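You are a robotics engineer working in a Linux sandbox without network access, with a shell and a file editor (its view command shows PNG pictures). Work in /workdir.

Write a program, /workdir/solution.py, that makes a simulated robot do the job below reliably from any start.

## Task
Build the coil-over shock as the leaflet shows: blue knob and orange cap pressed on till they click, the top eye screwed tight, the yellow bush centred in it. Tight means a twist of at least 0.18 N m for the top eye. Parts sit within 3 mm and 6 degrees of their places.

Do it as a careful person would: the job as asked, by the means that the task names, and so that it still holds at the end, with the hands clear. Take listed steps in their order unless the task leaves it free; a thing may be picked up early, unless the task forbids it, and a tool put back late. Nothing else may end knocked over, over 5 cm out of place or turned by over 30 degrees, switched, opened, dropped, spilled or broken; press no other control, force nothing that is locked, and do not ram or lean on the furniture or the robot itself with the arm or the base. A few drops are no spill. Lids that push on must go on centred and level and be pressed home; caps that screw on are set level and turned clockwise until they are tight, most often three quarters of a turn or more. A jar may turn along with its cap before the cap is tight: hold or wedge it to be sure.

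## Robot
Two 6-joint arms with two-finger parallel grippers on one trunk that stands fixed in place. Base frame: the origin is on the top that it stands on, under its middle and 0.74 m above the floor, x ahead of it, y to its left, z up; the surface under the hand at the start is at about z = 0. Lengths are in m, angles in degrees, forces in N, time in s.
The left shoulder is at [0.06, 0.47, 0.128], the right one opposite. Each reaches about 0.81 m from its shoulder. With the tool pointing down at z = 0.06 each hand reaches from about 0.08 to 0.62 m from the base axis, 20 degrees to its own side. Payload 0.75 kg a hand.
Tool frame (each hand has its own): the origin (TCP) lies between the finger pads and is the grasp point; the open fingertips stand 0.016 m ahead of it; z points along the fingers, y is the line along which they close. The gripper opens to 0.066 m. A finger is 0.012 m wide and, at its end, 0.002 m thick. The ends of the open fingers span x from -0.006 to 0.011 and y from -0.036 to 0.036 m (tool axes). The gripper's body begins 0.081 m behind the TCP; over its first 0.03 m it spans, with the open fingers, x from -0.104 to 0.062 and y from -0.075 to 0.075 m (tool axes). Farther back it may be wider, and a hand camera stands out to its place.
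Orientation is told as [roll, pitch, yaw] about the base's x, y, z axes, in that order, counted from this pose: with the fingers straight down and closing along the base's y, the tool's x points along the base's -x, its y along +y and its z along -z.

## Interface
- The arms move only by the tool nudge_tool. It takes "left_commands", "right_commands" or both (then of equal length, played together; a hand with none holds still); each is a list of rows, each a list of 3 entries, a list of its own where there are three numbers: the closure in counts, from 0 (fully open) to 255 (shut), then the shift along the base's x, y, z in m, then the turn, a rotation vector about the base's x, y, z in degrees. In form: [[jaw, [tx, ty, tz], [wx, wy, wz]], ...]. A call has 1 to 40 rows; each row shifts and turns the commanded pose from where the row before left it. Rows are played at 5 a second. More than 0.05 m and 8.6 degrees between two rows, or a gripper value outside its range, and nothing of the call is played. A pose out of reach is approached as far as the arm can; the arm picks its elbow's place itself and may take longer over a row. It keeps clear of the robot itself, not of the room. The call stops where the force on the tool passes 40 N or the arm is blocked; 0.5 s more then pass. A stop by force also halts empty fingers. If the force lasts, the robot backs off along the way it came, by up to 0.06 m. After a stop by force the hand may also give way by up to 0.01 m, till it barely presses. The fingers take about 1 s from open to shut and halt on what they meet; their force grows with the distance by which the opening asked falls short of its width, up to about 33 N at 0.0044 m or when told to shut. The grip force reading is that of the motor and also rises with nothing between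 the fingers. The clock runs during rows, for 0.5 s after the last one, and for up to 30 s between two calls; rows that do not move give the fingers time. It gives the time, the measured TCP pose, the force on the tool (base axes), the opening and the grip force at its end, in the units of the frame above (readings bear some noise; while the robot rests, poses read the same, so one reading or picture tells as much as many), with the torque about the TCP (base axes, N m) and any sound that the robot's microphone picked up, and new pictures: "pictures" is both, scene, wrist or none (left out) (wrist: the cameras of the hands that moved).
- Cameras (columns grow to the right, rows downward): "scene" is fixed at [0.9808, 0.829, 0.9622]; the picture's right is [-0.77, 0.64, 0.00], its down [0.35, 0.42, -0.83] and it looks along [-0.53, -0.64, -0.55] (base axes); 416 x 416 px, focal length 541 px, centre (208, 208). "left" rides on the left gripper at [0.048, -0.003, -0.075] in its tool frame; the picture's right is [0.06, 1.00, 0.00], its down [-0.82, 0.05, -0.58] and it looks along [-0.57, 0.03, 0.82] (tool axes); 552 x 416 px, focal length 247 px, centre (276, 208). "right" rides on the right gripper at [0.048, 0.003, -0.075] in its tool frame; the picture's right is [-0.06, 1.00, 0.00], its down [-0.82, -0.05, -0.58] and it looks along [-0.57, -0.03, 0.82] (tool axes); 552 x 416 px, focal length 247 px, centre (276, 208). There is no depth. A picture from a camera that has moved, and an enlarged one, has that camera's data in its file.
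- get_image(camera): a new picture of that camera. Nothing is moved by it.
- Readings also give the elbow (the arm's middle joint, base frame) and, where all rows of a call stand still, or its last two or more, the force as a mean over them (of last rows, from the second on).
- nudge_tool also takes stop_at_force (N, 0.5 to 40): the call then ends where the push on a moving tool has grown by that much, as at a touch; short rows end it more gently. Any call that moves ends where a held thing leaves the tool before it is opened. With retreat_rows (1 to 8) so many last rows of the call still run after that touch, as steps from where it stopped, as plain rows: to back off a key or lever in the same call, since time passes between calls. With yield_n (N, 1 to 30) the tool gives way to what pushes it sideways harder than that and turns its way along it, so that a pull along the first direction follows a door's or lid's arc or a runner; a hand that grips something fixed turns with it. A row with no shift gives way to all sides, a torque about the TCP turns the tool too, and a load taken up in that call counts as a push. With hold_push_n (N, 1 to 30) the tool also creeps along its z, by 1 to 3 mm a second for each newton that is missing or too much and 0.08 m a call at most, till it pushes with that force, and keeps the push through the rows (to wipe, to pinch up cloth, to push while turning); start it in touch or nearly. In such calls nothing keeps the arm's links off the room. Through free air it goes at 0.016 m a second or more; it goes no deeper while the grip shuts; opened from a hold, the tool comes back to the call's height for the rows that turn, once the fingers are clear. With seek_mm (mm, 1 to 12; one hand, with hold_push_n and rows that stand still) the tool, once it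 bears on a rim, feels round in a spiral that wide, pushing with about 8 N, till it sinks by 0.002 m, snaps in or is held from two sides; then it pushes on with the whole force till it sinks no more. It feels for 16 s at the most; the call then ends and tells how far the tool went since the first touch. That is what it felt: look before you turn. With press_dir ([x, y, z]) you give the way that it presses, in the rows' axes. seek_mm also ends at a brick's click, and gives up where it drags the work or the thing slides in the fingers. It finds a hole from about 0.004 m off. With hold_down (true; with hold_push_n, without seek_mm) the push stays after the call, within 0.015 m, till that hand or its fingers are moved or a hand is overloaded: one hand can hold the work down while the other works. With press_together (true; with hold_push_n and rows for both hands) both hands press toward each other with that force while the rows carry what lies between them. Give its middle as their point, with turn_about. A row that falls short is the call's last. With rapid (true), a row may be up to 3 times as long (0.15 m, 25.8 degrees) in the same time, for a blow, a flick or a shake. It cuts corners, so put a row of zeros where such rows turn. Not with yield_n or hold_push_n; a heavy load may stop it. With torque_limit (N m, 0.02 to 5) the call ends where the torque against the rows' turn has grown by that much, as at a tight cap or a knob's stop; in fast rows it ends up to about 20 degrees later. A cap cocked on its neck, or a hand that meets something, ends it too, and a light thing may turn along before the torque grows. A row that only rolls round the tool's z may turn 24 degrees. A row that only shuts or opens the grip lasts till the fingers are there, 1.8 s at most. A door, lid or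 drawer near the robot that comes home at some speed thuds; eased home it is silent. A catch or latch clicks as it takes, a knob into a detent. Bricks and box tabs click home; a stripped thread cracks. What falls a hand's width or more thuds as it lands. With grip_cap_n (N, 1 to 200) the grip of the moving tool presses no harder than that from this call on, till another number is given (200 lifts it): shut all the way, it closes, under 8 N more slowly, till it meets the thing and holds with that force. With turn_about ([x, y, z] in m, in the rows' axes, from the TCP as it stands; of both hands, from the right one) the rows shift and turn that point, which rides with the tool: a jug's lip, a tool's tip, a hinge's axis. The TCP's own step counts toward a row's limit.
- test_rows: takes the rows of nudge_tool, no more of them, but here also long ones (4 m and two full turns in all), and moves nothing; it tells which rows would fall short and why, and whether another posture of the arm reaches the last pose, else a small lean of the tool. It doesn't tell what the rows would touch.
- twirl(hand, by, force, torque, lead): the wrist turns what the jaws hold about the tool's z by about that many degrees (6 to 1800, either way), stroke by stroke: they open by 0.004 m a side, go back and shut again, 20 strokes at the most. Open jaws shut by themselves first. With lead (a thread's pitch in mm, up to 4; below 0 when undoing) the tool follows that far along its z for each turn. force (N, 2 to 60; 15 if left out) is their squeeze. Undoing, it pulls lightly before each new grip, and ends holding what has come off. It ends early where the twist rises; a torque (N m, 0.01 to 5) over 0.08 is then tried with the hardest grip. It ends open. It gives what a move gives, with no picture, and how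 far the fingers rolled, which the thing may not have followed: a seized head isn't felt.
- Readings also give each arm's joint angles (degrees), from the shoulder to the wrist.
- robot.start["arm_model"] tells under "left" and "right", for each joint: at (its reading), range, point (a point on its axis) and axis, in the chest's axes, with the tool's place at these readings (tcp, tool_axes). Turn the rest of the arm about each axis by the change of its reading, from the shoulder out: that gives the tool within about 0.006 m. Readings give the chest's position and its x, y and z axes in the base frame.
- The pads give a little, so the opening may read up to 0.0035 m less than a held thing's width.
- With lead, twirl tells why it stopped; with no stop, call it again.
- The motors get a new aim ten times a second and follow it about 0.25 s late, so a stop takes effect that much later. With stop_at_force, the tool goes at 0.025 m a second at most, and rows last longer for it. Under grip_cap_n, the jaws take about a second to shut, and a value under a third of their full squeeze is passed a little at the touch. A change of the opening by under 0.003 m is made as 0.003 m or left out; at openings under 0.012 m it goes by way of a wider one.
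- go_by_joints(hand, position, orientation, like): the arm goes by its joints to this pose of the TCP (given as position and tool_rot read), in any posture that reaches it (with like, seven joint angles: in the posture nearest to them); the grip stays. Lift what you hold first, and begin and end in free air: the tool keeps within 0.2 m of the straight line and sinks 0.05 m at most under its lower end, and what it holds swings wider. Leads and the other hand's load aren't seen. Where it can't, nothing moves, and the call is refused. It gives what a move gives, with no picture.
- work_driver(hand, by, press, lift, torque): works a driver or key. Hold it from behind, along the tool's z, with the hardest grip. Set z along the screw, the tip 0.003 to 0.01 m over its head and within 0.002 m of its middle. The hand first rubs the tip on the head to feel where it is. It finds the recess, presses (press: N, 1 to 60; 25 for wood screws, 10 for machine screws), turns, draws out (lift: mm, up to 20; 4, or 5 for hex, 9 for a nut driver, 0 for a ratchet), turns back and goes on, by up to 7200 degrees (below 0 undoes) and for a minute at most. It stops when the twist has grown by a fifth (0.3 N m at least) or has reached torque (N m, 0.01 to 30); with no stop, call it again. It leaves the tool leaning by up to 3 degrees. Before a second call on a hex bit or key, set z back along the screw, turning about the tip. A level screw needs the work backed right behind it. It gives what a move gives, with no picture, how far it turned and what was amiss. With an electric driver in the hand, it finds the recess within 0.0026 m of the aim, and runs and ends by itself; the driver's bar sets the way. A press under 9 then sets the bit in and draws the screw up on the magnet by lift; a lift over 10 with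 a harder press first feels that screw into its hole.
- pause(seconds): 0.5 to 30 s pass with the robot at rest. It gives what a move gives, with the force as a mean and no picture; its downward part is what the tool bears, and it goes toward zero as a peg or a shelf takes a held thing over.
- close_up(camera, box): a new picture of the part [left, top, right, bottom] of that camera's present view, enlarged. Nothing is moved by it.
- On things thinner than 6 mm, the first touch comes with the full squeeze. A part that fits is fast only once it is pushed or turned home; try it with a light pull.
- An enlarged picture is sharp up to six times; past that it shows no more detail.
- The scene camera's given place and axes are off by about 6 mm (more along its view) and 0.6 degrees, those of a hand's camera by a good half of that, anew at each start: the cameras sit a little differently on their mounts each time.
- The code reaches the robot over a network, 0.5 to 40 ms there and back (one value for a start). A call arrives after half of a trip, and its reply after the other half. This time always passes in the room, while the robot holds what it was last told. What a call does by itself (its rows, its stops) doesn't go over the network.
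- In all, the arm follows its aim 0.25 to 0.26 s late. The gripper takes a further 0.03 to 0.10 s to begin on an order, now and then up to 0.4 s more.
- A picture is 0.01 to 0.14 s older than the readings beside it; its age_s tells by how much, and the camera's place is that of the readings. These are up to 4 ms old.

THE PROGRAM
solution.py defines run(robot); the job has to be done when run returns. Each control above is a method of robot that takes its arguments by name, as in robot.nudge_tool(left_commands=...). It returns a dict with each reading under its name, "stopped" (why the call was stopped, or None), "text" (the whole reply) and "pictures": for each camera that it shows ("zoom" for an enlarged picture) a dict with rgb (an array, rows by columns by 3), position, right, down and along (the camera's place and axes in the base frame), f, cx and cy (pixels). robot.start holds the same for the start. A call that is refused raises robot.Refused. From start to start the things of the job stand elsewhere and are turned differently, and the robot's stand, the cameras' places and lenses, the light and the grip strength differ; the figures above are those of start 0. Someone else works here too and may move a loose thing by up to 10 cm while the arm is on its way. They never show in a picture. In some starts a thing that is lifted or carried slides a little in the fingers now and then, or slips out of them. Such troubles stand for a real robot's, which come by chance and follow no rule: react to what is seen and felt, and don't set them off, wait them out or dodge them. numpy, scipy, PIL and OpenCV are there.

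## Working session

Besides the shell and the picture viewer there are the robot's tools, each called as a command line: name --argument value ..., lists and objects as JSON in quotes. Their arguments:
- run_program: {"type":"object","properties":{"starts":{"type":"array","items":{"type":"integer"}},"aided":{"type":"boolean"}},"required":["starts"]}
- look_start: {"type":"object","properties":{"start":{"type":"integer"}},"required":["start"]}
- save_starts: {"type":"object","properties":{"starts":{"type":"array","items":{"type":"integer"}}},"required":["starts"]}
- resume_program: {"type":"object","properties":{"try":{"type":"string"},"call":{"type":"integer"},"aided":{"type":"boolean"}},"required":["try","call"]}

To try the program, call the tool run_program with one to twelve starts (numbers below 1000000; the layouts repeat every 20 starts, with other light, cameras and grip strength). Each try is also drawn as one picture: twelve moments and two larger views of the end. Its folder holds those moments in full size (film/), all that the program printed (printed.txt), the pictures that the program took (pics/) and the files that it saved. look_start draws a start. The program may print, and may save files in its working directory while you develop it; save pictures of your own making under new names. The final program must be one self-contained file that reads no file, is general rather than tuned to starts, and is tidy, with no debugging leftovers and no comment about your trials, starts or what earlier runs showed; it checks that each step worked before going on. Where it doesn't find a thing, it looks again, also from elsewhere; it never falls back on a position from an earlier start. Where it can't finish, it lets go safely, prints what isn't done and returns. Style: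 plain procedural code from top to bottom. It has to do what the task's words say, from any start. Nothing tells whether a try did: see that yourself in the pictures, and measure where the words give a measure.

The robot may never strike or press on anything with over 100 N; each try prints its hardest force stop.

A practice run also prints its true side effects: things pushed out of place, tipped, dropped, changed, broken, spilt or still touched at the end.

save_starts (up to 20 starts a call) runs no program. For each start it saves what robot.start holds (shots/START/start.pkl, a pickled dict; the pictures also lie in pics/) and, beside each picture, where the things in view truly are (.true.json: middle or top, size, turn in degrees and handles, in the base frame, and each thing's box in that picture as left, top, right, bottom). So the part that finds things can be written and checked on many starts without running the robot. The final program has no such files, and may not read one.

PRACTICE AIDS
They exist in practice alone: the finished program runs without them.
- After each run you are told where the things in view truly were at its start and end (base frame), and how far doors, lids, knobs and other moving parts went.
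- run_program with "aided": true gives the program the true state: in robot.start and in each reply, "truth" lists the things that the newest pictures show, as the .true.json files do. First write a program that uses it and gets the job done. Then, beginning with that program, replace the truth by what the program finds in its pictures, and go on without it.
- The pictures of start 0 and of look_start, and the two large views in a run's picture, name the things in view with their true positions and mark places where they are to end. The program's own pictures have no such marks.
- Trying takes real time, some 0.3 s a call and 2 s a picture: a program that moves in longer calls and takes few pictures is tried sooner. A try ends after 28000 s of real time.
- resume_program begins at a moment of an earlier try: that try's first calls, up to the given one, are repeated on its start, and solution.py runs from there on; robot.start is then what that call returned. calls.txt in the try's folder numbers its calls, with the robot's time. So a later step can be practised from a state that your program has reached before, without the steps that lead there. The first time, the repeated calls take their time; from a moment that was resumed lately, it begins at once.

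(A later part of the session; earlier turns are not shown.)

```bash
cd /workdir; cat src/p5_plan.py
```

```text
# ---------------------------------------------------------------------------------------------
# Keeping clear: routes and grasps
# ---------------------------------------------------------------------------------------------

def skin(solids, step):
    """Points along the edges of convex solids."""
    lines = [line for solid in solids for line in solid['lines']]
    return np.vstack([np.linspace(a, b, int(norm(b - a) / step) + 2) for a, b in lines])


FINGER_SKIN = skin(FINGER_SOLIDS, 12 * MM)
PALM_SKIN = np.r_[
    grid([-24, 0, 24], np.linspace(-75, 75, 15), [-68, -111]),
    grid([45, 62], np.linspace(-30, 30, 6), [-81, -105, -130]),
    grid([-45, -65], np.linspace(-25, 25, 6), [-84, -110, -135]),
    grid([-85, -104], np.linspace(-25, 25, 6), [-93, -115, -135])] * MM
IN_THE_WAY = 0.18
POLE = np.array([-0.12, 0, 1.0])
ARM_BASE = [(0.06, 0.106, 0.05), (0.06, 0.093, 0.088), (0.06, 0.078, 0.19),
            (-0.03, 0.07, 0.085), (-0.095, 0.075, 0.085)]


def facing(azimuth, tilt):
    """The tool's orientation with its fingers tilted from straight down towards an azimuth."""
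    return rz(azimuth) @ ry(np.pi - tilt)


def surroundings(w, but=()):
    """What stands about: upright cylinders (x, y, radius, top), the jig, the leaflet's distance."""
    jig = jig_pose(w['x'])
    flask = apply(jig, RESERVOIR)
    posts = [[*jig[:2, 3], r, top] for r, top in ((0.03, 0.052), (0.021, 0.083),
                                                  (0.0165, 0.166), (0.013, BODY_TOP),
                                                  (0.006, ROD_TIP))]
    posts += [[*flask[:2], 0.018, 0.123], [*flask[:2], 0.004, STEM_TOP], [0, 0, 0.052, 0.06],
              [*(flask + jig[:3, 3])[:2] / 2, 0.025, 0.078]]
    posts += [[*bolt[:2], 0.008, 0.0135] for bolt in apply(jig, BOLTS)]
    posts += [[x, SHOULDER[hand][1], r, top] for hand in HANDS for x, r, top in ARM_BASE]
    posts += [[*apply(w['board'], peg)[:2], PARTS[name]['peg'], 0.027]
              for name, peg in PEGS.items() if name not in but]
    for name, T in {**w['loose'], **w['mounted']}.items():
        if name not in but:
            ends = apply(T, np.outer([0.5, 0, 1], UP) * PARTS[name]['height'])
            radius, slant = PARTS[name]['radius'], np.sin(lean(T))
            posts += [[*end[:2], radius, ends[:, 2].max() + radius * slant]
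                      for end in (ends if slant > 0.2 else ends[:1])]
    return dict(posts=np.array(posts), jig=inv(jig), board=inv(w['board']), leaflet=w['leaflet'])


def off_posts(around, points):
    x, y, radius, top = around['posts'].T
    return np.maximum(np.hypot(points[:, :1] - x, points[:, 1:2] - y) - radius,
                      points[:, 2:] - top).min(1)


def room_for(around, points, grazing=1):
    """How far each point is from its surroundings. Its height above the table, the board and the
    jig's plate counts so many times over."""
    local, scale = apply(around['jig'], points), [1, 1, grazing]
    return np.min([off_posts(around, points), points[:, 2] * grazing,
                   ((abs(local - PLATE_MIDDLE) - PLATE) * scale).max(1),
                   ((abs(apply(around['board'], points)) - BOARD) * scale).max(1),
                   np.maximum(0.86 * (around['leaflet'] + 0.6 * local[:, 2] - local[:, 1]),
                              local[:, 2] - 0.275),
                   norm(np.cross(points, unit(POLE))) - 0.03], 0)


def clearance(w, around, hand, q, width, load=np.zeros((0, 3)), grazing=1):
    """How far the arm, and the points of a load given in its tool frame, are from all else."""
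    T = tool_pose(hand, q, w['x'])
    finger = FINGER_SKIN + [0, width / 2, 0]
    _, _, elbow, wrist, _, _ = chain(hand, q)[1]
    links = np.r_[np.linspace(elbow, wrist, 8), np.linspace(wrist, apply(T, -0.12 * UP), 4)]
    return min(room_for(around, apply(T, np.r_[finger, finger * [1, -1, 1]]), grazing).min(),
               room_for(around, apply(T, np.r_[PALM_SKIN, load])).min(),
               room_for(around, links).min() - 0.04)


def was_refused(arm, q):
    return any(abs(q - refused).max() < 12 * DEG for refused in arm['refused'])


def load_points(name, grip):
    """The outline of a held part, in the tool frame."""
    part = PARTS[name]
    rim = np.array([rz(a)[:, 0] for a in np.arange(16) * np.pi / 8]) * part['radius']
    levels = np.linspace(0, part['height'], 2 + int(part['height'] / 0.03))
    return apply(grip, np.vstack([rim + level * UP for level in levels]))


def waypoints(w, hand, ends, count):
    """Postures to go by: above both ends, and at random between them with any load upright."""
    found = []
    for q in ends:
        for _ in range(7):
            q = joints_for(w, hand, shifted(tool_pose(hand, q, w['x']), 0.04 * UP), q)
            found.append(q)
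    for mix, scatter in RNG.random((count, 2)):
        q = [mix, 1 - mix] @ ends + scatter * RNG.normal(size=6) * [0.5, 0.6, 0.5, 0.3, 0.5, 0.5]
        if w[hand]['held']:
            T = tool_pose(hand, q, w['x'])
            righting = np.cross((T @ grip_pose(w[hand], w['x']))[:3, 2], UP)
            q = joints_for(w, hand, nudged(T, np.r_[0, 0, 0, righting]), q)
        found.append(q)
    return [q for q in found if within_limits(q) and abs(q[4]) > 8 * DEG]


def shortest_way(hand, stops, allowed):
    """The shortest series of stops from the first to the second by allowed postures, or None."""
    cost = norm((stops[:, None] - stops) * [1, 1, 1, 0.5, 0.5, 0.3]) + 0.15
    checked = set()
    for _ in range(400):
        before, way = dijkstra(cost, indices=0, return_predecessors=True)[1], [1]
        if before[1] < 0:
            break
        while way[0]:
            way.insert(0, before[way[0]])
        for a, b in sorted(set(zip(way, way[1:])) - checked):
            if not all(map(allowed, RNG.permutation(between(hand, stops[a], stops[b], 0.02)))):
                cost[a, b] = cost[b, a] = np.inf
                break
            checked.add((a, b))
        else:
            return stops[way]
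    return None


def route(w, hand, goal, margin=0.022):
    """Postures that lead to a goal clear of everything, or None. As far as it can be, a load is
    carried upright, low and over the middle of the table."""
    arm, around, ends = w[hand], surroundings(w), np.array([w[hand]['q'], goal])
    load = load_points(arm['held'], grip_pose(arm, w['x'])) if arm['held'] else PALM_SKIN[:0]
    tight = [clearance(w, around, hand, q, arm['width'], load) - 3 * MM for q in ends]
    if tight[1] < -3 * MM or was_refused(arm, goal):
        return None

    def exposure(q):
        if not arm['held']:
            return np.zeros(3)
        T = tool_pose(hand, q, w['x']) @ grip_pose(arm, w['x'])
        return np.array([lean(T), abs(apply(around['jig'], T[:3, 3])[1]), T[2, 3]])

    def allowed(q):
        need = min(margin, *(tight + 0.015 * norm(ends - q)))
        return ((exposure(q) < limits).all() and (norm(q - ends[0]) < 0.4 or not was_refused(arm, q))
                and clearance(w, around, hand, q, arm['width'], load) > need)

    for count, *leeway in ((0, 12, 20, 30), (150, 12, 20, 30), (300, 15, 30, 200),
                           (300, 25, 60, 300), (300, 180, 300, 400)):
        limits = np.max([[0, 0.1, 0.12], *map(exposure, ends)], 0) + np.r_[DEG, MM, MM] * leeway
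        stops = [*ends, *filter(allowed, waypoints(w, hand, ends, count))]
        way = shortest_way(hand, np.array(stops), allowed)
        if way is not None:
            note('route', count, leeway, len(way))
            return [q for a, b in zip(way, way[1:])
                    for q in np.linspace(a, b, int(abs(b - a).max() / (50 * DEG)) + 2)[1:]]
    return None


def go(w, hand, T):
    """Take the tool to a pose in free air. False if there is no way, or its load got lost."""
    goal = posture(hand, T, w['x'])
    for _ in range(4):
        path = None if goal is None or load_lost(w[hand]) else route(w, hand, goal)
        note('travel', hand, T[:3, 3], 'NO WAY' if path is None else (len(path), goal / DEG))
        if path is None:
            break
        if all(swing(w, hand, q) for q in path):
            return True
    return False


def park(w, hand):
    T = pose(facing(0, 0), SHOULDER[hand] * [1, 1, 0] + [0.24, 0, 0.32])
    return norm(tool(w, hand)[:3, 3] - T[:3, 3]) < 0.03 or go(w, hand, T)


def travel(w, hand, T):
    """Go to a pose, with the other arm out of the way."""
    return park(w, HANDS[hand == 'left']) and go(w, hand, T)


def grasp_pose(foot, azimuth, tilt, low):
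    """The tool's pose with the fingertips beside an upright part, so high above its foot."""
    R = facing(azimuth, tilt)
    contact = R @ [(5 + 5 * np.clip(tilt / (30 * DEG), -1, 1)) * MM, 0, 15 * MM]
    return pose(R, foot + [-contact[0], -contact[1], low - (FINGERTIP @ R[2]).min()])


def backed(T, distance, up=0.0):
    """A tool pose drawn back along the fingers, and raised."""
    return shifted(T, up * UP - distance * T[:3, 2])


def room_along(w, around, hand, poses, width):
    """The tool's clearance at each pose of a series, as far as the arm can follow them; and how
    awkward its posture gets."""
    q = posture(hand, poses[0], w['x'])
    rooms, strain = [], 0
    for T in poses if q is not None else []:
        before, q = q, joints_for(w, hand, T, q)
        miss = gap(T, tool_pose(hand, q, w['x']))
        if (norm(miss[:3]) > MM or norm(miss[3:]) > 1.5 * DEG or abs(q - before).max() > 30 * DEG
                or not within_limits(q) or was_refused(w[hand], q)):
            break
        rooms.append(clearance(w, around, hand, q, width, grazing=25))
        strain = max(strain, abs(q[3]) + abs(q[5]) / 2 + 4 * max(0, 0.95 - q[2]))
    return np.r_[rooms, np.full(len(poses) - len(rooms), -1.0)], strain


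def opening_for(name, tight=False):
    return min(OPEN, PARTS[name]['width'] + (0.011 if tight else 0.022))


def grasp_of(name, T, across, tilt, low):
    """The tool's pose that takes a part at T: the fingers close across it in about the given
    direction, tilted to its axis. The bush is taken by its rear end."""
    if T[2, 2] < -0.7:
        T, low = turned_over(name, T), min(low, 1.5 * MM)
    spin = heading(across @ T[:3, :3]) - np.pi / 2
    if name in ('eye', 'bush'):
        spin -= wrap(spin, np.pi / 2)
    return T @ grasp_pose(-12 * MM * (name == 'bush') * rz(spin)[:, 0], spin, tilt, low)


def release_of(name, grip, spot, azimuth):
    """The tool's pose that has a held part on a spot of the table, as nearly upright as the hand's
    body allows. A part that wouldn't tip onto its foot from there is laid on its side."""
    part = PARTS[name]
    load = np.r_[load_points(name, grip), FINGERTIP + MM * UP]
    balance = np.arctan2(part['radius'], 0.55 * part['height']) - 12 * DEG
    for tilt in np.linspace(np.arctan2(-grip[0, 2], -grip[2, 2]), 0, 120):
        R = facing(azimuth, tilt)
        foot, slant = (load @ R[2]).min(), lean(pose(R) @ grip)
        settles = name in DISCS or not balance < slant < 89 * DEG
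        if settles and (PALM_SKIN @ R[2]).min() > foot + 0.01:
            break
    return pose(R, spot - np.r_[(R @ middle_of(name, grip))[:2], foot])


def easiest(w, hand, name, grasps, opening):
    """Of several tool poses at a part, how easy the easiest is to come to and to leave, and that
    pose."""
    around, found = surroundings(w, [name]), []
    for grasp in grasps:
        if apply(grasp, np.r_[PALM_SKIN, FINGERTIP])[:, 2].min() > 0:
            poses = [backed(grasp, 0.04, 0.005), backed(grasp, 0.02), grasp, backed(grasp, 0, 0.03)]
            rooms, strain = room_along(w, around, hand, poses, opening)
            if rooms.min() > 3 * MM:
                ease = min(rooms.min() / 0.012, 1) - 0.15 * strain - abs(grasp[2, 1])
                found.append((ease + RNG.normal() * 0.02, grasp))
    return max(found, key=lambda option: option[0], default=(-np.inf, None))


def plan_grasp(w, hand, name, T, tilt, tight=False):
    """The easiest way for a hand to take a part at T with its fingers tilted so, or None. In a
    tight spot the fingers open less, and an awkward way will do."""
    opening, spins = opening_for(name, tight), heading(T[2]) + np.arange(32) * np.pi / 16
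    if name in ('eye', 'bush'):
        spins = np.array([90, 270] + [0, 180] * (name == 'eye')) * DEG
    for low in np.unique(np.maximum(PARTS[name]['low'], [-1, MM, 2.5 * MM])):
        grasps = [grasp_of(name, T, T[:3, :3] @ rz(spin)[:, 1], tilt, low) for spin in spins]
        ease, grasp = easiest(w, hand, name, grasps, opening)
        if ease > (-0.2 if tight else 0.15):
            return dict(hand=hand, across=grasp[:3, 1], tilt=tilt, low=low, opening=opening,
                        ease=ease, grip=inv(grasp) @ T)
    return None


def plan_fetch(w, name, T):
    """The grasp with which a part at T can be mounted; None if that is too hard."""
    upright = lean(T) < 45 * DEG
    return plan_grasp(w, w[PARTS[name]['arm']], name, T, PARTS[name]['tilt']) if upright else None


def free_places(w, hand, name, start, grip):
    """Tool poses, the handiest first, in which a hand can set down a part that is now at start,
    such that it can be fetched well and is out of the way of the part whose turn it is. If it has
    to tip over, it gets more room, far from the table's edges."""
    release = release_of(name, grip, 0 * UP, 0)
    tipping = lean(release @ grip)
    spots = grid(np.arange(0.03, 0.32, 0.028), np.arange(-0.39, 0.4, 0.03), [0])
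    room = room_for(surroundings(w, [name]), spots + MM * UP, 100) - PARTS[name]['radius']
    if name != w['to do'][0] in w['loose']:
        room = np.minimum(room, norm(spots - w['loose'][w['to do'][0]][:3, 3]) - IN_THE_WAY)
    awkward = sum(abs(norm(spots - SHOULDER[h]) - 0.38) for h in (hand, w[PARTS[name]['arm']]))
    awkward += 0.5 * norm(spots - start[:3, 3]) - 2 * np.minimum(room, 0.06)
    awkward += 2 * tipping * abs(spots[:, 0] - 0.17)
    order = np.argsort(awkward)
    for spot in spots[order[room[order] > 0.012 + 0.02 * tipping]][:40]:
        poses = [pose(rz(azimuth), spot) @ release for azimuth in np.arange(24) * np.pi / 12]
        ease, T = easiest(w, hand, name, poses, opening_for(name))
        if ease < 0.4:
            continue
        if tipping > 85 * DEG and name not in DISCS:
            plans = (plan_grasp(w, other, name, T @ grip, tilt * DEG)
                     for other in HANDS for tilt in (58, -60))
        else:
            plans = [plan_fetch(w, name, pose(rz(heading((T @ grip)[:3, 0])), spot))]
        if any(plan and plan['ease'] > 0.55 for plan in plans):
            yield T


def plan_staging(w, name):
    """A grasp with which a part can be stood in a better place, the more upright the better."""
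    start = w['loose'][name]
    tilts = (25, 10, 40, -2, -10, -18, -30, -40, 50, 58, -50, -60, 75, -75, 90, -90, 110, -110)
    options = [(T, tilt * DEG) for tilt in tilts
               for T in [start] + [turned_over(name, start)] * (name in REVERSIBLE)
               if T is start or abs(T[2, 2]) < 0.7]

    def left_leaning(option):
        grip = inv(grasp_of(name, option[0], option[0][:3, 1], option[1], MM)) @ option[0]
        return round(lean(release_of(name, grip, 0 * UP, 0) @ grip) / (8 * DEG))

    for tight in (False, True):
        for T, tilt in sorted(options, key=left_leaning):
            for hand in sorted(HANDS, key=lambda hand: norm(T[:3, 3] - SHOULDER[hand])):
                plan = plan_grasp(w, hand, name, T, tilt, tight)
                if plan and next(free_places(w, hand, name, T, plan['grip']), None) is not None:
                    w['loose'][name] = T
                    return plan
    return None


def seat_of(w, name, level=None):
    """The pose of a part's foot at a level of its way home, which runs down this pose's z axis."""
    start = pose(place=apply(jig_pose(w['x']), RESERVOIR * (name == 'knob')))
    if name == 'bush':
        start = pose(w['mounted']['eye'][:3, :3] @ rz(w['side']) @ SIDEWAYS,
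                     place_of(w, 'eye') + EYE_MIDDLE)
    return start @ pose(place=UP * (PARTS[name]['level'] if level is None else level))


def place_of(w, name, level=None):
    return seat_of(w, name, level)[:3, 3]


def tool_on(seat, hold, azimuth):
    """The tool's pose that puts a foot, which has the pose hold in the tool frame, on a seat."""
    return seat @ pose(rz(azimuth + np.pi / 2 - heading(hold[1, :3]))) @ inv(hold)


def plan_descent(w, hand, name, hold, top, end, width):
    """The cost and azimuth of the best way to lower a part from the top level towards the end,
    and the level to which the hand gets; or None."""
    around = surroundings(w, [name] + ['eye'] * (name == 'bush'))
    levels = end + (top - end) * np.linspace(1, 0, 2 + int((top - end) / 0.012)) ** 1.5
    radial = heading(apply(inv(seat_of(w, name)), SHOULDER[hand])) + np.pi
    plans = []
    for azimuth in radial + np.arange(-180, 180, 10) * DEG:
        poses = [tool_on(seat_of(w, name, level), hold, azimuth) for level in levels]
        rooms, strain = room_along(w, around, hand, poses, width)
        count = np.argmin(np.r_[rooms, 0] > 4 * MM)
        if count:
            cost = (levels[count - 1] - end) / 0.02 + 0.3 * strain
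            cost -= 50 * min(rooms[:count].min(), 0.008)
            cost += 0.1 * norm(gap(poses[0], tool(w, hand))[3:])
            plans.append((cost, azimuth, levels[count - 1]))
    return min(plans, default=None)
```

```bash
cd /workdir; cat src/p4_motion.py src/p3_model.py
```

```text
# ---------------------------------------------------------------------------------------------
# Moving the soft arms, and looking
# ---------------------------------------------------------------------------------------------

OPEN = 66 * MM


def call(w, control, **arguments):
    """Use one of the robot's controls and keep its readings."""
    reply = getattr(w['robot'], control)(**arguments)
    take_readings(w, reply)
    note_reply(w, control, arguments, reply)
    return reply


def take_readings(w, reply):
    w['clicks'] += any(line.startswith('heard') and ('snap' in line or 'click' in line)
                       for line in reply.get('text', '').split('\n'))
    for hand in HANDS:
        if hand + '_joint angles' in reply:
            R = Rotation.from_euler('xyz', reply[hand + '_tool_rot'], degrees=True).as_matrix()
            T = pose(R @ TOOL_AT_ZERO, reply[hand + '_position'])
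            q = np.delete(reply[hand + '_joint angles'], 2) * JOINT_SIGN[hand] * DEG
            w[hand]['q'] = converge(hand, T, q, lambda j: chain(hand, j)[0], 0.06 * DEG)
            w[hand]['width'] = reply[hand + '_width']
            w[hand]['force'] = np.array(reply[hand + '_ft_force'])
            w[hand]['torque'] = np.array(reply[hand + '_ft_torque'])


def tool(w, hand):
    return tool_pose(hand, w[hand]['q'], w['x'])


def azimuth_of(w, hand, near):
    """The azimuth that the tool faces, counted so that it lies near a given one."""
    return near + wrap(heading(tool(w, hand)[:3, 1]) - np.pi / 2 - near)


def joints_for(w, hand, T, near):
    return converge(hand, T, near, lambda q: tool_pose(hand, q, w['x']))


def sag(q):
    """How far the joints hang below their command."""
    weights = np.array([[0, 0, 0], [3.3, 2.7, 0.4], [0, 1.15, 0.6], [0, 0, 0], [0, 0, 1.95],
                        [0, 0, 0]])
    return weights @ levers(q) * DEG


def friction(q):
    """How far the joints trail their command."""
    return np.array([0.12, 0.42, 0.5, 0.1, 0.25, 0.1]) * DEG + [0, 0.47 * abs(sag(q)[1]), 0, 0, 0, 0]


def between(hand, start, end, step=0.03):
    """Joint waypoints after start, up to end, close enough to each other to be rows."""
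    count = 1
    while True:
        path = np.linspace(start, end, count + 1)
        poses = [chain(hand, q)[0] for q in path]
        steps = np.array([gap(a, b) for a, b in zip(poses[1:], poses)])
        worst = max(norm(steps[:, :3]).max() / step, norm(steps[:, 3:]).max() / (7 * DEG))
        if worst <= 1:
            return list(path[1:])
        count = int(count * worst) + 1


def play(w, hand, commands, **options):
    """Send joint commands as rows. False if the robot stopped short of them."""
    arm = w[hand]
    rows = []
    for command in commands:
        for q in between(hand, arm['command'], command, 0.048):
            step = gap(chain(hand, q)[0], chain(hand, arm['command'])[0])
            rows.append([arm['jaw'], step[:3].tolist(), (step[3:] / DEG).tolist()])
            arm['command'] = q
    for first in range(0, len(rows), 40):
        reply = call(w, 'nudge_tool', **{hand + '_commands': rows[first:first + 40]}, **options)
        if "robot's body" in reply['text']:
            arm['refused'].append(arm['command'])
        if reply['stopped'] or 'out of reach' in reply['text']:
            arm['command'] = arm['q'] - sag(arm['q']) - arm['bias']
            return False
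    return True


def swing(w, hand, q):
    """Go to a posture by the joints, through free air. False if that was refused or stopped."""
    arm = w[hand]
    command = q - sag(q)
    T = chain(hand, command)[0]
    angles = Rotation.from_matrix(T[:3, :3] @ TOOL_AT_ZERO).as_euler('xyz', degrees=True)
    try:
        reply = call(w, 'go_by_joints', hand=hand, position=T[:3, 3].tolist(),
                     orientation=angles.tolist(),
                     like=np.insert(command * JOINT_SIGN[hand] / DEG, 2, 0).tolist())
    except w['robot'].Refused as refusal:
        note('REFUSED', refusal, q / DEG)
        arm['refused'].append(q)
        return False
    arm['command'], arm['bias'] = command, np.zeros(6)
    return not reply['stopped']


def follow(w, hand, path, push=np.zeros(6), **options):
    """Lead the joints along a path, ahead of their sag and friction, building up a push."""
    arm = w[hand]
    commands, way = [], np.zeros(6)
    for i, (before, q) in enumerate(zip([arm['q']] + path, path)):
        way = np.clip(way + (q - before) / (0.15 * DEG), -1, 1)
        bend = jacobian(hand, q).T @ push / STIFFNESS * (i + 1) / len(path)
        commands.append(q - sag(q) - arm['bias'] + friction(q) * way + bend)
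    return play(w, hand, commands + commands[-1:], **options)


def line_to(w, hand, T, step):
    """Joint waypoints that take the tool straight to T."""
    start = tool(w, hand)
    change = gap(T, start)
    count = int(max(norm(change[:3]) / step, norm(change[3:]) / (4 * DEG))) + 1
    path = [w[hand]['q']]
    for i in range(count):
        path.append(joints_for(w, hand, nudged(start, change * (i + 1) / count), path[-1]))
    return path[1:]


def slide(w, hand, T, step=0.012, push=np.zeros(6)):
    return follow(w, hand, line_to(w, hand, T, step), push)


def settle(w, hand, T, tolerance=MM, tries=6):
    """Bring the tool to T through free air, correcting till it is there. False if it stays off."""
    arm = w[hand]
    for _ in range(tries):
        miss = gap(T, tool(w, hand))
        if norm(miss[:3] * [1, 1, 0.7]) < tolerance and norm(miss[3:]) < 1.2 * DEG:
            break
        path = line_to(w, hand, T, 0.012)
        if not follow(w, hand, path):
            return False
        short = (arm['q'] - path[-1]) * [0.3, 0.5, 0.5, 0, 0.3, 0]
        arm['bias'] = np.clip(arm['bias'] + short, -0.8 * DEG, 0.8 * DEG)
    note('settle', _, gap(T, tool(w, hand)) * [1e3, 1e3, 1e3, 57, 57, 57], arm['bias'] / DEG)
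    return norm(gap(T, tool(w, hand))[:3]) < 5 * MM


def set_jaws(w, hand, width, force=200):
    """Open or shut the fingers, the arm standing still; gives the opening reached."""
    w[hand]['jaw'] = int(np.clip(255 * (1 - width / OPEN), 0, 255))
    play(w, hand, 5 * [w[hand]['command']], grip_cap_n=force)
    return w[hand]['width']


def load_lost(arm):
    return bool(arm['held']) and arm['width'] < arm['gripped'] - 6 * MM


def look(w, camera, at=None, radius=0.05):
    """A new picture, enlarged about a point if one is given, with what is known to block it."""
    picture = None
    if at is not None:
        whole = w['views'][camera]
        if camera in HANDS:
            given = chain(camera, w[camera]['q'])[0] @ inv(chain(camera, whole['q'])[0])
            whole = dict(whole, given=given @ whole['given'], q=w[camera]['q'])
        uv, depth = project(dict(whole, T=camera_pose(whole, w['x'])), np.asarray(at))
        size = np.array(whole['rgb'].shape[1::-1])
        half = size / 2 * np.clip(2 * radius * whole['f'] / max(depth, 0.02) / size[1], 0.17, 1)
        middle = np.clip(uv, half, size - half)
        box = np.r_[middle - half, middle + half].round().tolist()
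        picture = call(w, 'close_up', camera=camera, box=box)['pictures']['zoom']
    else:
        picture = call(w, 'get_image', camera=camera)['pictures'][camera]
    return make_view(w, camera, picture, whole=at is None)


def make_view(w, camera, picture, whole=True):
    left, _, right = np.linalg.svd(np.c_[picture['right'], picture['down'], picture['along']])
    view = dict(camera=camera, given=pose(left @ right, picture['position']), f=picture['f'],
                centre=np.array([picture['cx'], picture['cy']]) - 0.5, layers={}, screens=[],
                rgb=picture['rgb'].astype(np.float32), white=w['white'][camera])
    view['arms'] = {hand: (w[hand]['q'], w[hand]['width']) for hand in HANDS}
    if camera in HANDS:
        view['q'], view['width'] = view['arms'][camera]
    refresh(w, view)
    if whole:
        w['views'][camera] = view
        view['white'] = w['white'][camera] = table_colour(view)
    return view


def refresh(w, view, screens=()):
    """Bring a view's camera pose up to date, and note what blocks its sight."""
    view['T'], view['screens'] = camera_pose(view, w['x']), list(screens)
    for hand, (q, width) in view['arms'].items():
        if view['camera'] in (hand, 'scene'):
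            T, finger = tool_pose(hand, q, w['x']), pose(place=[0, width / 2, 0])
            view['screens'] += [(FINGER_SOLIDS, T @ finger), (FINGER_SOLIDS, T @ MIRROR @ finger)]
    return view
# ---------------------------------------------------------------------------------------------
# The arms' geometry and its errors
# ---------------------------------------------------------------------------------------------

HANDS = ('left', 'right')
SHOULDER = dict(left=np.array([0.06, 0.47, 0.128]), right=np.array([0.06, -0.47, 0.128]))
JOINT_SIGN = dict(left=np.array([-1, 1, 1, -1, 1, -1]), right=np.ones(6))
UPPER_ARM, FOREARM, WRIST_TO_TCP = np.array([0.06, 0, 0.3]), 0.3, 0.1997
JOINT_LOW = np.array([-170, -95, 16, -150, -100, -165]) * DEG
JOINT_HIGH = np.array([170, 66, 168, 150, 123, 165]) * DEG
STIFFNESS = np.array([150, 270, 350, 100, 150, 40])
TOOL_AT_ZERO = np.diag([-1.0, 1, -1])

# The errors that are estimated: for each arm its joints' zeros, its base's shift and lean, the
# give of elbow and wrist, and the camera's mount; then the scene camera, the jig's place, and
# how the part that is held sits in the fingers.
ARM_ERRORS = np.r_[np.array([1, 0.5, 1, 3, 1.5, 2.5]) * DEG, np.array([4, 4, 2]) * MM,
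                   0.4 * DEG, 0.4 * DEG, 0.6 * DEG, 0.2 * DEG, 3 * [3.5 * MM], 3 * [0.3 * DEG]]
ERRORS = np.r_[ARM_ERRORS, ARM_ERRORS, 3 * [7 * MM], 3 * [0.6 * DEG], 0.015, 0.015, 3 * DEG,
               np.zeros(6)]
SLOT = dict(left=slice(0, 19), right=slice(19, 38), scene=slice(38, 44), jig=slice(44, 47),
            grip=slice(47, 53))


def chain(hand, q):
    """The tool's nominal pose, and a point on each joint's axis and that axis."""
    waist = rz(q[0])
    upper = waist @ ry(q[1])
    fore = upper @ ry(q[2])
    wrist = fore @ rz(q[3]) @ ry(q[4])
    shoulder = SHOULDER[hand]
    elbow = shoulder + upper @ UPPER_ARM
    centre = elbow + FOREARM * fore[:, 2]
    T = pose(wrist @ rz(q[5]), centre + WRIST_TO_TCP * wrist[:, 2])
    axes = np.array([UP, upper[:, 1], fore[:, 1], fore[:, 2], wrist[:, 1], wrist[:, 2]])
    return T, np.array([shoulder, shoulder, elbow, centre, centre, centre]), axes


def jacobian(hand, q):
    T, points, axes = chain(hand, q)
    return np.r_[np.cross(axes, T[:3, 3] - points).T, axes.T]


def levers(q):
    """How far the upper arm, the forearm and the hand each reach out sideways."""
    pitch = q[1] + q[2]
    hand = np.sin(pitch) * np.cos(q[4]) + np.cos(pitch) * np.sin(q[4]) * np.cos(q[3])
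    return np.array([(ry(q[1]) @ UPPER_ARM)[0], FOREARM * np.sin(pitch), WRIST_TO_TCP * hand])


def base_error(hand, x):
    errors = x[SLOT[hand]]
    R = rot(np.r_[errors[9:11], 0])
    return pose(R, SHOULDER[hand] + errors[6:9] - R @ SHOULDER[hand])


def tool_pose(hand, q, x):
    """The tool's true pose at these joint readings, given the errors x."""
    errors = x[SLOT[hand]]
    _, fore, tool = levers(q) / [1, FOREARM, WRIST_TO_TCP]
    give = np.array([0, 0, errors[11] * (fore + 0.35 * tool - 1.1), 0, errors[12] * tool, 0])
    return base_error(hand, x) @ chain(hand, q + errors[:6] + give)[0]


def jig_pose(x):
    along, aside, yaw = x[SLOT['jig']]
    return pose(rz(yaw), [along, aside, 0])


def grip_pose(arm, x):
    """The held part's pose in the tool frame."""
    slip = x[SLOT['grip']]
    return arm['grip'] @ pose(rot(slip[3:]), slip[:3])


def converge(hand, T, q, forward, slack=8 * DEG):
    """Joints near q that bring forward(q) to T; the wrist doesn't swing for a slight turn."""
    weights = np.r_[3 * [1 / (0.1 * MM)], 3 * [1 / (0.2 * DEG)]]
    seed = q
    for _ in range(4):
        A = np.r_[jacobian(hand, q) * weights[:, None], np.eye(6) / slack]
        b = np.r_[gap(T, forward(q)) * weights, (seed - q) / slack]
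        q = q + np.linalg.lstsq(A, b, rcond=None)[0]
    return q


def within_limits(q):
    return (q > JOINT_LOW).all() and (q < JOINT_HIGH).all()


def posture(hand, T, x):
    """Joint readings for a true pose, with the elbow up and the forearm little rolled, or None."""
    T = inv(base_error(hand, x)) @ T
    centre = T[:3, 3] - WRIST_TO_TCP * T[:3, 2] - SHOULDER[hand]
    out, upper, kink = norm(centre[:2]), norm(UPPER_ARM), np.arctan2(UPPER_ARM[0], UPPER_ARM[2])
    cosine = (centre @ centre - upper ** 2 - FOREARM ** 2) / (2 * upper * FOREARM)
    if abs(cosine) > 1 or out < 0.06:
        return None
    bend = np.arccos(cosine)
    rise = np.arctan2(out, centre[2]) - np.arctan2(FOREARM * np.sin(bend), upper + FOREARM * cosine)
    R = (rz(heading(centre)) @ ry(rise + bend)).T @ T[:3, :3]
    roll = wrap(heading(R[:, 2]), np.pi) if norm(R[:2, 2]) > 0.03 else 0.0
    R = rz(roll).T @ R
    pitch = np.arctan2(R[0, 2], R[2, 2])
    q = np.array([heading(centre), rise - kink, bend + kink, roll, pitch,
                  heading((ry(pitch).T @ R)[:, 0])]) - x[SLOT[hand]][:6]
    return q if within_limits(q) else None


def camera_pose(view, x):
    """The true pose of the camera that took a picture, given the errors x."""
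    camera = view['camera']
    mount = x[SLOT[camera]][-6:]
    T = view['given'] @ pose(rot(mount[3:]), mount[:3])
    if camera == 'scene':
        return T
    return tool_pose(camera, view['q'], x) @ inv(chain(camera, view['q'])[0]) @ T


def sight(w, view, shape, where, slack, tries=2):
    """Fit a shape that should lie at where(x), give or take the slack and the model's doubt."""
    x = w['x']
    view['T'] = camera_pose(view, x)
    T0, J = where(x), np.zeros((6, len(x)))
    for i in range(len(x)) if view['camera'] == 'scene' else np.r_[SLOT[view['camera']], 44:53]:
        other = x + 1e-5 * np.eye(len(x))[i]
        J[:, i] = gap(view['T'] @ inv(camera_pose(view, other)) @ where(other), T0) / 1e-5
    cov = J @ w['doubt'] @ J.T + slack
    found = fit(view, shape, T0, cov, tries)
    return found and dict(found, expected=T0, J=J, cov=cov, local=inv(view['T']) @ found['T'])


def learn(w, view, found):
    """Correct the errors by a sighting, and give the thing's true pose."""
    prior = np.linalg.inv(found['cov'])
    gain = w['doubt'] @ found['J'].T @ prior
    w['x'] = w['x'] + gain @ gap(found['T'], found['expected'])
    w['doubt'] = w['doubt'] - gain @ (found['cov'] - np.linalg.inv(found['info'] + prior)) @ gain.T
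    if view['camera'] in HANDS:
        drifting = np.r_[SLOT[view['camera']]][:11]
        w['doubt'][drifting, drifting] += (0.02 * ERRORS[drifting]) ** 2
    view['T'] = camera_pose(view, w['x'])
    return view['T'] @ found['local']
```

```bash
cd /workdir; cat src/p8a_mount.py src/p8b_eye.py src/dev.py
```

```text
# ---------------------------------------------------------------------------------------------
# Mounting the parts
# ---------------------------------------------------------------------------------------------

# How parts are pushed home: the fingers' tilts to the part's axis, their opening, its length.
PUSHES = dict(knob=((25, 35, 10), 0, 15 * MM), cap=((35, 45), 22 * MM, 12 * MM),
              bush=((-60, -70, -48), 10 * MM, 32 * MM))


def carry_pose(w, hand, level, azimuth, aside=(0, 0, 0)):
    """The tool's pose that has the held part at a level of its way."""
    return tool_on(seat_of(w, w[hand]['held'], level) @ pose(place=aside), hold_of(w, hand), azimuth)


def held_offset(w, hand):
    """The held part's foot as seen from level 0 of its way."""
    return inv(seat_of(w, w[hand]['held'], 0)) @ tool(w, hand) @ hold_of(w, hand)


def is_threaded(w, name, T):
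    """Whether a part at T is around, or close above, what it goes on."""
    if name == 'bush' and 'eye' not in w['mounted']:
        return False
    offset = apply(inv(seat_of(w, name, 0)), middle_of(name, T))
    return norm(offset[:2]) < 0.02 and 0 < offset[2] - PARTS[name]['level'] < 0.25


def observe(w, hand):
    """See how the held part and the jig stand to each other. False if the part isn't seen."""
    if load_lost(w[hand]):
        return False
    loosen_grip(w, 0.7, 1.5)
    seen = False
    for view in (look(w, hand), look(w, 'scene', held_pose(w, hand)[:3, 3] - 0.03 * UP, 0.09)):
        seen |= view['camera'] == hand and sight_held(w, hand, view)
        sight_jig(w, view, 2, screens(w, jig=False))
        if 'eye' in w['mounted']:
            sight_eye(w, view)
    seen |= sight_held(w, hand, view)
    note('observed', held_offset(w, hand)[:3, 3] * 1e3, held_offset(w, hand)[:2, 2] / DEG)
    return seen


def lower(w, hand, level, azimuth, step):
    """Take the held part along its way. Gives how far its foot stays above the level."""
    slide(w, hand, carry_pose(w, hand, level, azimuth), step)
    note('lowered', level, held_offset(w, hand)[:3, 3] * 1e3, w[hand]['force'])
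    return held_offset(w, hand)[2, 3] - level


def wiggle(w, hand, level, azimuth):
    """Feel round in a spiral, bearing on lightly."""
    path = [w[hand]['q']]
    for turn in np.linspace(0, 2.5, 21):
        aside = rz(2 * np.pi * turn)[:, 0] * min(1 + turn, 2.5, 8 * (2.5 - turn)) * MM
        path.append(joints_for(w, hand, carry_pose(w, hand, level, azimuth, aside), path[-1]))
    note('WIGGLE')
    follow(w, hand, path[1:])


def pass_ledge(w, hand, azimuth):
    """Get the held part, all round, past the place where its way gets narrow."""
    part = PARTS[w[hand]['held']]
    above, depth = part['ledge'] + 5 * MM, (9 if part['radius'] > 0.02 else 5) * MM
    for _ in range(4):
        settle(w, hand, carry_pose(w, hand, above, azimuth), 1.5 * MM)
        if not observe(w, hand):
            return False
        settle(w, hand, carry_pose(w, hand, above, azimuth), 0.7 * MM)
        if lower(w, hand, part['ledge'] - depth, azimuth, 0.002) > depth / 3 + MM:
            wiggle(w, hand, part['ledge'] - depth, azimuth)
        observe(w, hand)
        offset = held_offset(w, hand)
        if offset[2, 3] + 0.6 * part['radius'] * lean(offset) < part['ledge'] - depth / 2 + 0.3 * MM:
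            return True
    return False


def descend(w, hand, end, azimuth):
    """Take the held part on down its way, as far as it goes unforced. False if it gets cocked."""
    now = held_offset(w, hand)[2, 3]
    for level in np.linspace(now, end + 0.006, int(max(0, now - end) / 0.016) + 1)[1:]:
        if lower(w, hand, level, azimuth, 0.004) > 5 * MM:
            wiggle(w, hand, level, azimuth)
        if held_offset(w, hand)[2, 3] > level + 5 * MM or load_lost(w[hand]):
            return not observe(w, hand) or lean(held_offset(w, hand)) < 7 * DEG
    lower(w, hand, end, azimuth, 0.002)
    return True


def top_of_way(name):
    return {'knob': STEM_TOP, 'bush': 0.01}.get(name, ROD_TIP) + 0.02


def plan_way(w, hand, name):
    """The azimuth in which the held part goes on, and the level at which it is let go; or None."""
    part, hold = PARTS[name], hold_of(w, hand)
    tips = apply(inv(hold), FINGERTIP)[:, 2].min()
    end = max(part['rest'], (0.012 if name == 'bush' else part['level']) - tips)
    plans = []
    for side in (0, np.pi) if name == 'bush' else (0,):
        plan = plan_descent(dict(w, side=side), hand, name, hold, top_of_way(name), end,
                            part['width'] + 0.011)
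        plans += [(*plan, side)] if plan else []
    note('descent', name, end, plans)
    if plans:
        _, azimuth, end, w['side'] = min(plans)
        return azimuth, end
    return None


def thread_on(w, hand, name):
    """Take the held part along its way as far as it goes unforced, and leave it there."""
    note_step(w, 'held' + name)
    for _ in range(3):
        way = plan_way(w, hand, name)
        if not way:
            return False
        azimuth, end = way
        start = carry_pose(w, hand, top_of_way(name), azimuth)
        miss = gap(start, tool(w, hand))
        if norm(miss[:3]) < 0.02 and norm(miss[3:]) < 15 * DEG:
            break
        if not (travel(w, hand, start) and observe(w, hand)):
            return False
    if not (pass_ledge(w, hand, azimuth) and descend(w, hand, end, azimuth)):
        if not load_lost(w[hand]):
            lower(w, hand, top_of_way(name), azimuth, 0.005)
        return False
    put_on_record(w, name, let_go(w, hand))
    return True


def put_on_record(w, name, T):
    """Count a part as mounted, turned about its axis as T is."""
    seat = seat_of(w, name, PARTS[name]['rest'])
    spin = heading((inv(seat) @ T @ LEADING_END[name])[:3, 0])
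    w['mounted'][name] = seat @ pose(rz(spin)) @ inv(LEADING_END[name])


def height_seen(w, hand, name, rises):
    """How far above its home a mounted part is, looked for so far above where it should be, by
    the scene camera and the hand's. None if it isn't seen on its axis."""
    seat = seat_of(w, name)
    turn = np.kron(np.eye(2), seat[:3, :3])
    doubt = 6 if name == 'bush' or len(rises) > 1 else 3
    slack = spread([1, 1, doubt], [doubt - 1, doubt - 1, 15 * (name in STAND_IN) + 0.01])
    starts = [shifted(w['mounted'][name], rise * seat[:3, 2]) for rise in rises]
    middle = starts[len(starts) // 2][:3, 3] + PARTS[name]['height'] / 2 * UP
    seen = []
    for view, trust in ((look(w, 'scene', middle, 0.08), 3), (look(w, hand), 1)):
        refresh(w, view, screens(w, but=[name]))
        found = best_of(sight(w, view, SHAPE[name], lambda x: T, turn @ slack @ turn.T, 4)
                        for T in starts)
        show(w, view, 'mounted ' + name, SHAPE[name], found, convincing(found))
        if convincing(found) and found['rank'] > 0.8:
            offset = inv(seat) @ found['T'] @ LEADING_END[name]
            sideways = norm(np.cross(unit(middle - view['T'][:3, 3]), seat[:3, 2]))
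            if norm(offset[:2, 3]) < 5 * MM and lean(offset) < 20 * DEG:
                seen.append((offset[2, 3], trust * sideways ** 2 * found['rank'] ** 2))
    note('measured', name, np.array([height for height, _ in seen]) * 1e3)
    if not seen:
        return None
    heights, weights = np.array(seen).T
    return np.average(heights, weights=weights * (abs(heights - heights[weights.argmax()]) < 4 * MM))


def measure(w, hand, name):
    """How far above its home a mounted part is. Where it doesn't show at once, it is looked for
    all along its way, and with the hand out of the picture. None if it isn't seen."""
    way = np.arange(0, max(PARTS[name]['ledge'] - PARTS[name]['rest'], 0) + 0.012, 0.01)
    miss = height_seen(w, hand, name, [0])
    if miss is None:
        miss = height_seen(w, hand, name, way)
    if miss is None and park(w, hand):
        miss = height_seen(w, hand, name, way)
    return miss


def plan_push(w, name, level):
    """The hand, its hold and its azimuth that push a part home from a level best, or None."""
    tilts, width, length = PUSHES[name]
    home, plans = PARTS[name]['level'], []
    for hand in HANDS:
        for rank, tilt in enumerate(tilts):
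            hold = inv(grasp_pose(length * UP, 0, tilt * DEG, 0))
            plan = plan_descent(w, hand, name, hold, level + 0.025, home, width)
            if plan and plan[2] < home + MM:
                cost = plan[0] + 0.1 * rank + 0.3 * (hand != w[PARTS[name]['arm']])
                plans.append((cost, hand, hold, plan[1]))
    note('push plans', [(round(p[0], 2), p[1]) for p in plans])
    return min(plans, key=lambda plan: plan[0])[1:] if plans else None


def approach(w, name, level):
    """Bring the fingertips close to the rear end of a mounted part whose foot is at a level. Gives
    the hand, and a function from the part's level to the tool's pose that touches it; or None."""
    plan = plan_push(w, name, level)
    if not plan:
        return None
    hand, hold, azimuth = plan

    def touching(at):
        return tool_on(seat_of(w, name, at), hold, azimuth)

    set_jaws(w, hand, PUSHES[name][1])
    if not travel(w, hand, touching(level + 0.025)):
        return None
    view = look(w, hand)
    sight_jig(w, view, 2, screens(w, jig=False))
    if name == 'bush':
        sight_eye(w, view)
    return (hand, touching) if settle(w, hand, touching(level + 0.007)) else None


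def press(w, hand, touching, rest):
    """Bear down on a part ever harder till it clicks, and draw back. False with no click."""
    clicks = w['clicks']
    slide(w, hand, touching(rest), 0.002)
    q, push = w[hand]['q'], np.zeros(6)
    while w['clicks'] == clicks and w[hand]['force'][2] < 31 and push[2] > -45:
        push[:3] += [*np.clip(w[hand]['force'][:2] / 3, -2, 2), -5]
        if not follow(w, hand, 2 * [q], push):
            break
        note('pressed', push[:3], tool(w, hand)[:3, 3] * 1e3, w[hand]['force'])
    follow(w, hand, 3 * [w[hand]['q']])
    slide(w, hand, touching(rest + 0.01))
    slide(w, hand, backed(tool(w, hand), 0.03, 0.005))
    return w['clicks'] > clicks


def press_home(w, name):
    """Press on the knob, or on the cap either side of the rod. True once it has clicked home."""
    for _ in range(4):
        ready = approach(w, name, PARTS[name]['rest'])
        if ready and press(w, *ready, PARTS[name]['rest']):
            miss = measure(w, ready[0], name)
            return miss is not None and abs(miss) < 2.8 * MM
    return False


def centre_bush(w, hand, miss):
    """Push the bush along the eye, from either side, till it sticks out alike on both."""
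    home = PARTS['bush']['level']
    for _ in range(7):
        if miss is None or abs(miss) < 1.5 * MM:
            break
        if miss < 0:
            w['side'] += np.pi
        w['mounted']['bush'] = seat_of(w, 'bush', home + abs(miss)) @ inv(LEADING_END['bush'])
        ready = approach(w, 'bush', home + abs(miss))
        if not ready:
            w['side'] += np.pi * (miss < 0)
            continue
        hand, touching = ready
        axis, end = seat_of(w, 'bush')[:3, 2], touching(home + 0.9 * MM)
        give = ((axis @ jacobian(hand, w[hand]['q'])[:3]) ** 2 / STIFFNESS).sum()
        force = 0
        for _ in range(25):
            slide(w, hand, end, 0.0015, np.r_[-force * axis, 0, 0, 0])
            short = gap(tool(w, hand), end)[:3] @ axis
            note('pushed', force, short * 1e3, give * 1e3, w[hand]['force'])
            force += 0.6 * short / give
            if short < 0.7 * MM or force > 30:
                break
        w['mounted']['bush'] = seat_of(w, 'bush') @ inv(LEADING_END['bush'])
        slide(w, hand, touching(home + 0.012))
        slide(w, hand, backed(tool(w, hand), 0.025))
        miss = measure(w, hand, 'bush')
    return miss is not None and abs(miss) < 2.5 * MM
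# ---------------------------------------------------------------------------------------------
# Screwing the eye tight
# ---------------------------------------------------------------------------------------------

PITCH = 1.2 * MM
TIGHT = 0.4  # N m as read, of which the wrist's friction takes about 0.1
AROUND_EYE = 52 * MM
ABOVE_EYE = 36 * MM


def sight_eye(w, view, yaws=None):
    """Correct the model by the mounted eye. With yaws to try, find how it is turned, and how far
    down it is, as well. False if the view doesn't show it."""
    T = w['mounted']['eye']
    refresh(w, view, screens(w, but=['eye']) + screens(w, jig=False, but=w['mounted']))

    def turned(yaw):
        return lambda x: pose(rz(yaw) @ T[:3, :3], [*jig_pose(x)[:2, 3], T[2, 3]])

    slack = spread(0.3, [0.3, 0.3, 1.5]) if yaws is None else spread([0.3, 0.3, 2], [0.5, 0.5, 15])
    found = best_of(sight(w, view, SHAPE['eye'], turned(yaw), slack, 2)
                    for yaw in ([0] if yaws is None else yaws))
    show(w, view, 'eye', SHAPE['eye'], found, convincing(found))
    if convincing(found):
        seen = learn(w, view, found)
        if yaws is None:
            seen = nudged(T, 0.5 * gap(seen, T) * [0, 0, 0, 0, 0, 1])
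        w['mounted']['eye'] = pose(rz(heading(seen[:3, 0])), place_of(w, 'eye', seen[2, 3]))
        note('eye at', seen[2, 3] * 1e3, wrap(heading(seen[:3, 0]) - w['x'][SLOT['jig']][2], np.pi) / DEG)
    return convincing(found)


def look_at_eye(w):
    view = look(w, 'scene', place_of(w, 'eye') + 0.02 * UP, 0.05)
    return sight_eye(w, view, np.arange(0, 180, 30) * DEG)


def wrench_pose(w, azimuth, tilt, level):
    """The tool's pose with the fingers on the eye's ring, when the eye's foot is at this level."""
    return pose(facing(azimuth, tilt), place_of(w, 'eye', level + 0.036 - 0.004 * np.sin(tilt)))


def plan_strokes(w, hand):
    """The least tilt at which the arm, well bent, can turn the eye, and how far in one stroke."""
    radial = heading(place_of(w, 'eye') - SHOULDER[hand])
    for tilt, span in np.array([(0, 180), (8, 90), (14, 90), (20, 90), (28, 90), (35, 90)]) * DEG:
        poses = [wrench_pose(w, radial + side * (span / 2 + 15 * DEG), tilt, PARTS['eye']['rest'])
                 for side in (-1, 0, 1)]
        joints = [posture(hand, backed(T, ABOVE_EYE + 2 * MM), w['x']) for T in poses]
        if all(q is not None and q[2] > 28 * DEG for q in joints):
            break
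    return radial, tilt, span


def swivel(w, hand, start, end, tilt, level, **options):
    """Take the tool round the rod's axis from one azimuth to another."""
    path = [w[hand]['q']]
    for azimuth in np.linspace(start, end, int(abs(end - start) / (6.5 * DEG)) + 2)[1:]:
        path.append(joints_for(w, hand, wrench_pose(w, azimuth, tilt, level), path[-1]))
    return follow(w, hand, path[1:], **options)


def twist_home(w, hand, radial, tilt, level):
    """Turn on by small steps while the twist rises. True once it stays at the full twist."""
    start, firm = azimuth_of(w, hand, radial), 0
    for step in range(1, 25):
        swivel(w, hand, start - (step - 1) * 1.5 * DEG, start - step * 1.5 * DEG, tilt, level)
        twist = w[hand]['torque'][2]
        note('twist', step, w[hand]['q'][5] / DEG, w[hand]['force'], w[hand]['torque'], w[hand]['width'])
        firm += twist > TIGHT
        if firm == 2 or twist > 1.3 * TIGHT or (step > 5 and twist < 0.4 * TIGHT):
            break
    return twist > TIGHT


def screw_eye(w):
    """Turn the eye clockwise, stroke by stroke, till it is tight."""
    hand, other = sorted(HANDS, key=lambda hand: norm(place_of(w, 'eye') - SHOULDER[hand]))
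    park(w, other)
    radial, tilt, span = plan_strokes(w, hand)
    note('strokes', hand, tilt / DEG, span / DEG)

    def first_from(azimuth):
        return radial + 15 * DEG + wrap(azimuth - radial - 15 * DEG, span)

    if not (look_at_eye(w) or look_at_eye(w)):
        return False
    level = w['mounted']['eye'][2, 3]
    start = first_from(heading(w['mounted']['eye'][:3, 0]))
    set_jaws(w, hand, AROUND_EYE)
    if not travel(w, hand, backed(wrench_pose(w, start, tilt, level), ABOVE_EYE)):
        return False
    for distance in (0.015, 0):
        sight_eye(w, look(w, hand))
        settle(w, hand, backed(wrench_pose(w, start, tilt, level), distance), 1.5 * MM)
    tight = False
    for _ in range(int(8 * 360 * DEG / span)):
        settle(w, hand, wrench_pose(w, start, tilt, level), 1.2 * MM, 4)
        if set_jaws(w, hand, 0) < 0.012:
            break
        end = radial - span / 2
        free = swivel(w, hand, start, end, tilt, level - PITCH * span / (2 * np.pi), torque_limit=0.1)
        now = azimuth_of(w, hand, radial)
        note('stroke', free, (start - now) / DEG, tool(w, hand)[:3, 3] * 1e3, w[hand]['force'], w[hand]['torque'], w[hand]['width'])
        level = max(PARTS['eye']['level'], level - PITCH * (start - now) / (2 * np.pi))
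        if not free or w[hand]['torque'][2] > 0.5 * TIGHT:
            tight = twist_home(w, hand, radial, tilt, level)
            now = azimuth_of(w, hand, radial)
        if tight:
            break
        set_jaws(w, hand, AROUND_EYE)
        start = first_from(now)
        swivel(w, hand, now, start, tilt, level)
    set_jaws(w, hand, AROUND_EYE)
    slide(w, hand, backed(tool(w, hand), ABOVE_EYE))
    park(w, hand)
    w['mounted']['eye'][2, 3] = level
    return look_at_eye(w) and tight and w['mounted']['eye'][2, 3] < PARTS['eye']['level'] + 2 * MM
# ---- development hooks ----
import os as _os, time as _time
np.set_printoptions(precision=2, suppress=True, linewidth=200)
_S = dict(t=0, n=0, calls=0, save=True)
_LOG = open('log.txt', 'a') if _os.path.basename(_os.getcwd()) != 'workdir' else None
_RAW = open('raw.txt', 'a') if _LOG else None
def note(*a):
    print('%6.1f c%d' % (_S['t'], _S['calls']), *[round(float(x), 4) if isinstance(x, (float, np.floating)) else x for x in a], file=_LOG, flush=True)
def note_reply(w, control, arguments, reply):
    _S['calls'] += 1; _S['t'] = reply.get('time_s', _S['t'])
    if _LOG: print('c%d' % _S['calls'], control, reply.get('text', '').replace('\n', ' | '), file=_RAW, flush=True)
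    extra = [l for l in reply.get('text', '').split('\n') if l.strip() and not l.startswith(('left_', 'right_', 'time_s', 'chest', 'left joints', 'right joints', 'truth', 'stops so far')) and 'stops so far' not in l and 'joints allow' not in l]
    if control not in ('get_image', 'close_up') and (extra or reply.get('stopped')): note('REPLY', control, ' | '.join(extra)[:300])
def overlay(view, items, scale=1.5):
    im = cv2.resize(view['rgb'].astype(np.uint8), None, fx=scale, fy=scale, interpolation=cv2.INTER_CUBIC)
    for shape, T, col in items:
        E = visible_edges(view, shape, T, 6.); uv = project(view, apply(T, E['points']))[0]
        for p in uv: cv2.circle(im, tuple(np.round(((p + .5) * scale - .5) * 16).astype(int).tolist()), 14, col, -1, cv2.LINE_AA, 4)
    return im
def show(w, view, name, shape, found, good):
    _S['n'] += 1
    note('  see#%d' % _S['n'], view['camera'], name, 'OK' if good else 'NO', *(('sc%.2f rk%.2f su%.1f n%d' % (found['score'], found['rank'], found['surprise'], found['count']), gap(found['T'], found['expected']) * [1e3, 1e3, 1e3, 57, 57, 57] if 'expected' in found else found['T'][:3, 3] * 1e3) if found else ()))
    if _S['save'] and name != 'fingers':
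        _os.makedirs('see', exist_ok=True)
        im = overlay(view, [(shape, found['T'], (0, 255, 0) if good else (255, 0, 255))] if found else [])
        if view['camera'] in HANDS: im = im[::-1, ::-1]
        cv2.imwrite('see/%03d_%s.jpg' % (_S['n'], name.replace(' ', '_')), im[..., ::-1])
import pickle as _pickle
def note_step(w, name):
    note('======== STEP', name)
    d = {k: v for k, v in w.items() if k != 'robot'}
    d['views'] = {c: dict(v, layers={}, rgb=v['rgb'].astype(np.uint8)) for c, v in w['views'].items()}
    _pickle.dump((d, dict(_S)), open('state_%s_%d.pkl' % (name, _S['calls']), 'wb'))
def note_views(w, name, views):
    d = {k: v for k, v in w.items() if k not in ('robot', 'views')}
    truth = w['robot'].get_image(camera='scene').get('truth') if _S.get('aided') else None
    if _LOG: _pickle.dump((d, [dict(v, layers={}, rgb=v['rgb'].astype(np.uint8)) for v in views], truth), open('views_%04d_%s.pkl' % (_S['calls'], name.replace(' ', '_')), 'wb'))
_run = run
def run(robot):
    f = '/workdir/resume.txt'; _S['aided'] = 'truth' in robot.start
    if robot.start.get('time_s', 0) > 0 and _os.path.exists(f):
        spec = open(f).read().split(); w, s = _pickle.load(open(spec[0], 'rb')); _S.update(s)
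        w['robot'] = robot; take_readings(w, robot.start)
        if len(spec) > 1: return exec(open(spec[1]).read(), dict(globals(), w=w))
        assemble(w); return stand_clear(w)
    if _os.path.exists('/workdir/mode.txt'):
        w = new_state(robot); find_parts(w, calibrate(w, survey(w)))
        return exec(open(open('/workdir/mode.txt').read().strip()).read(), dict(globals(), w=w))
    _run(robot)
```

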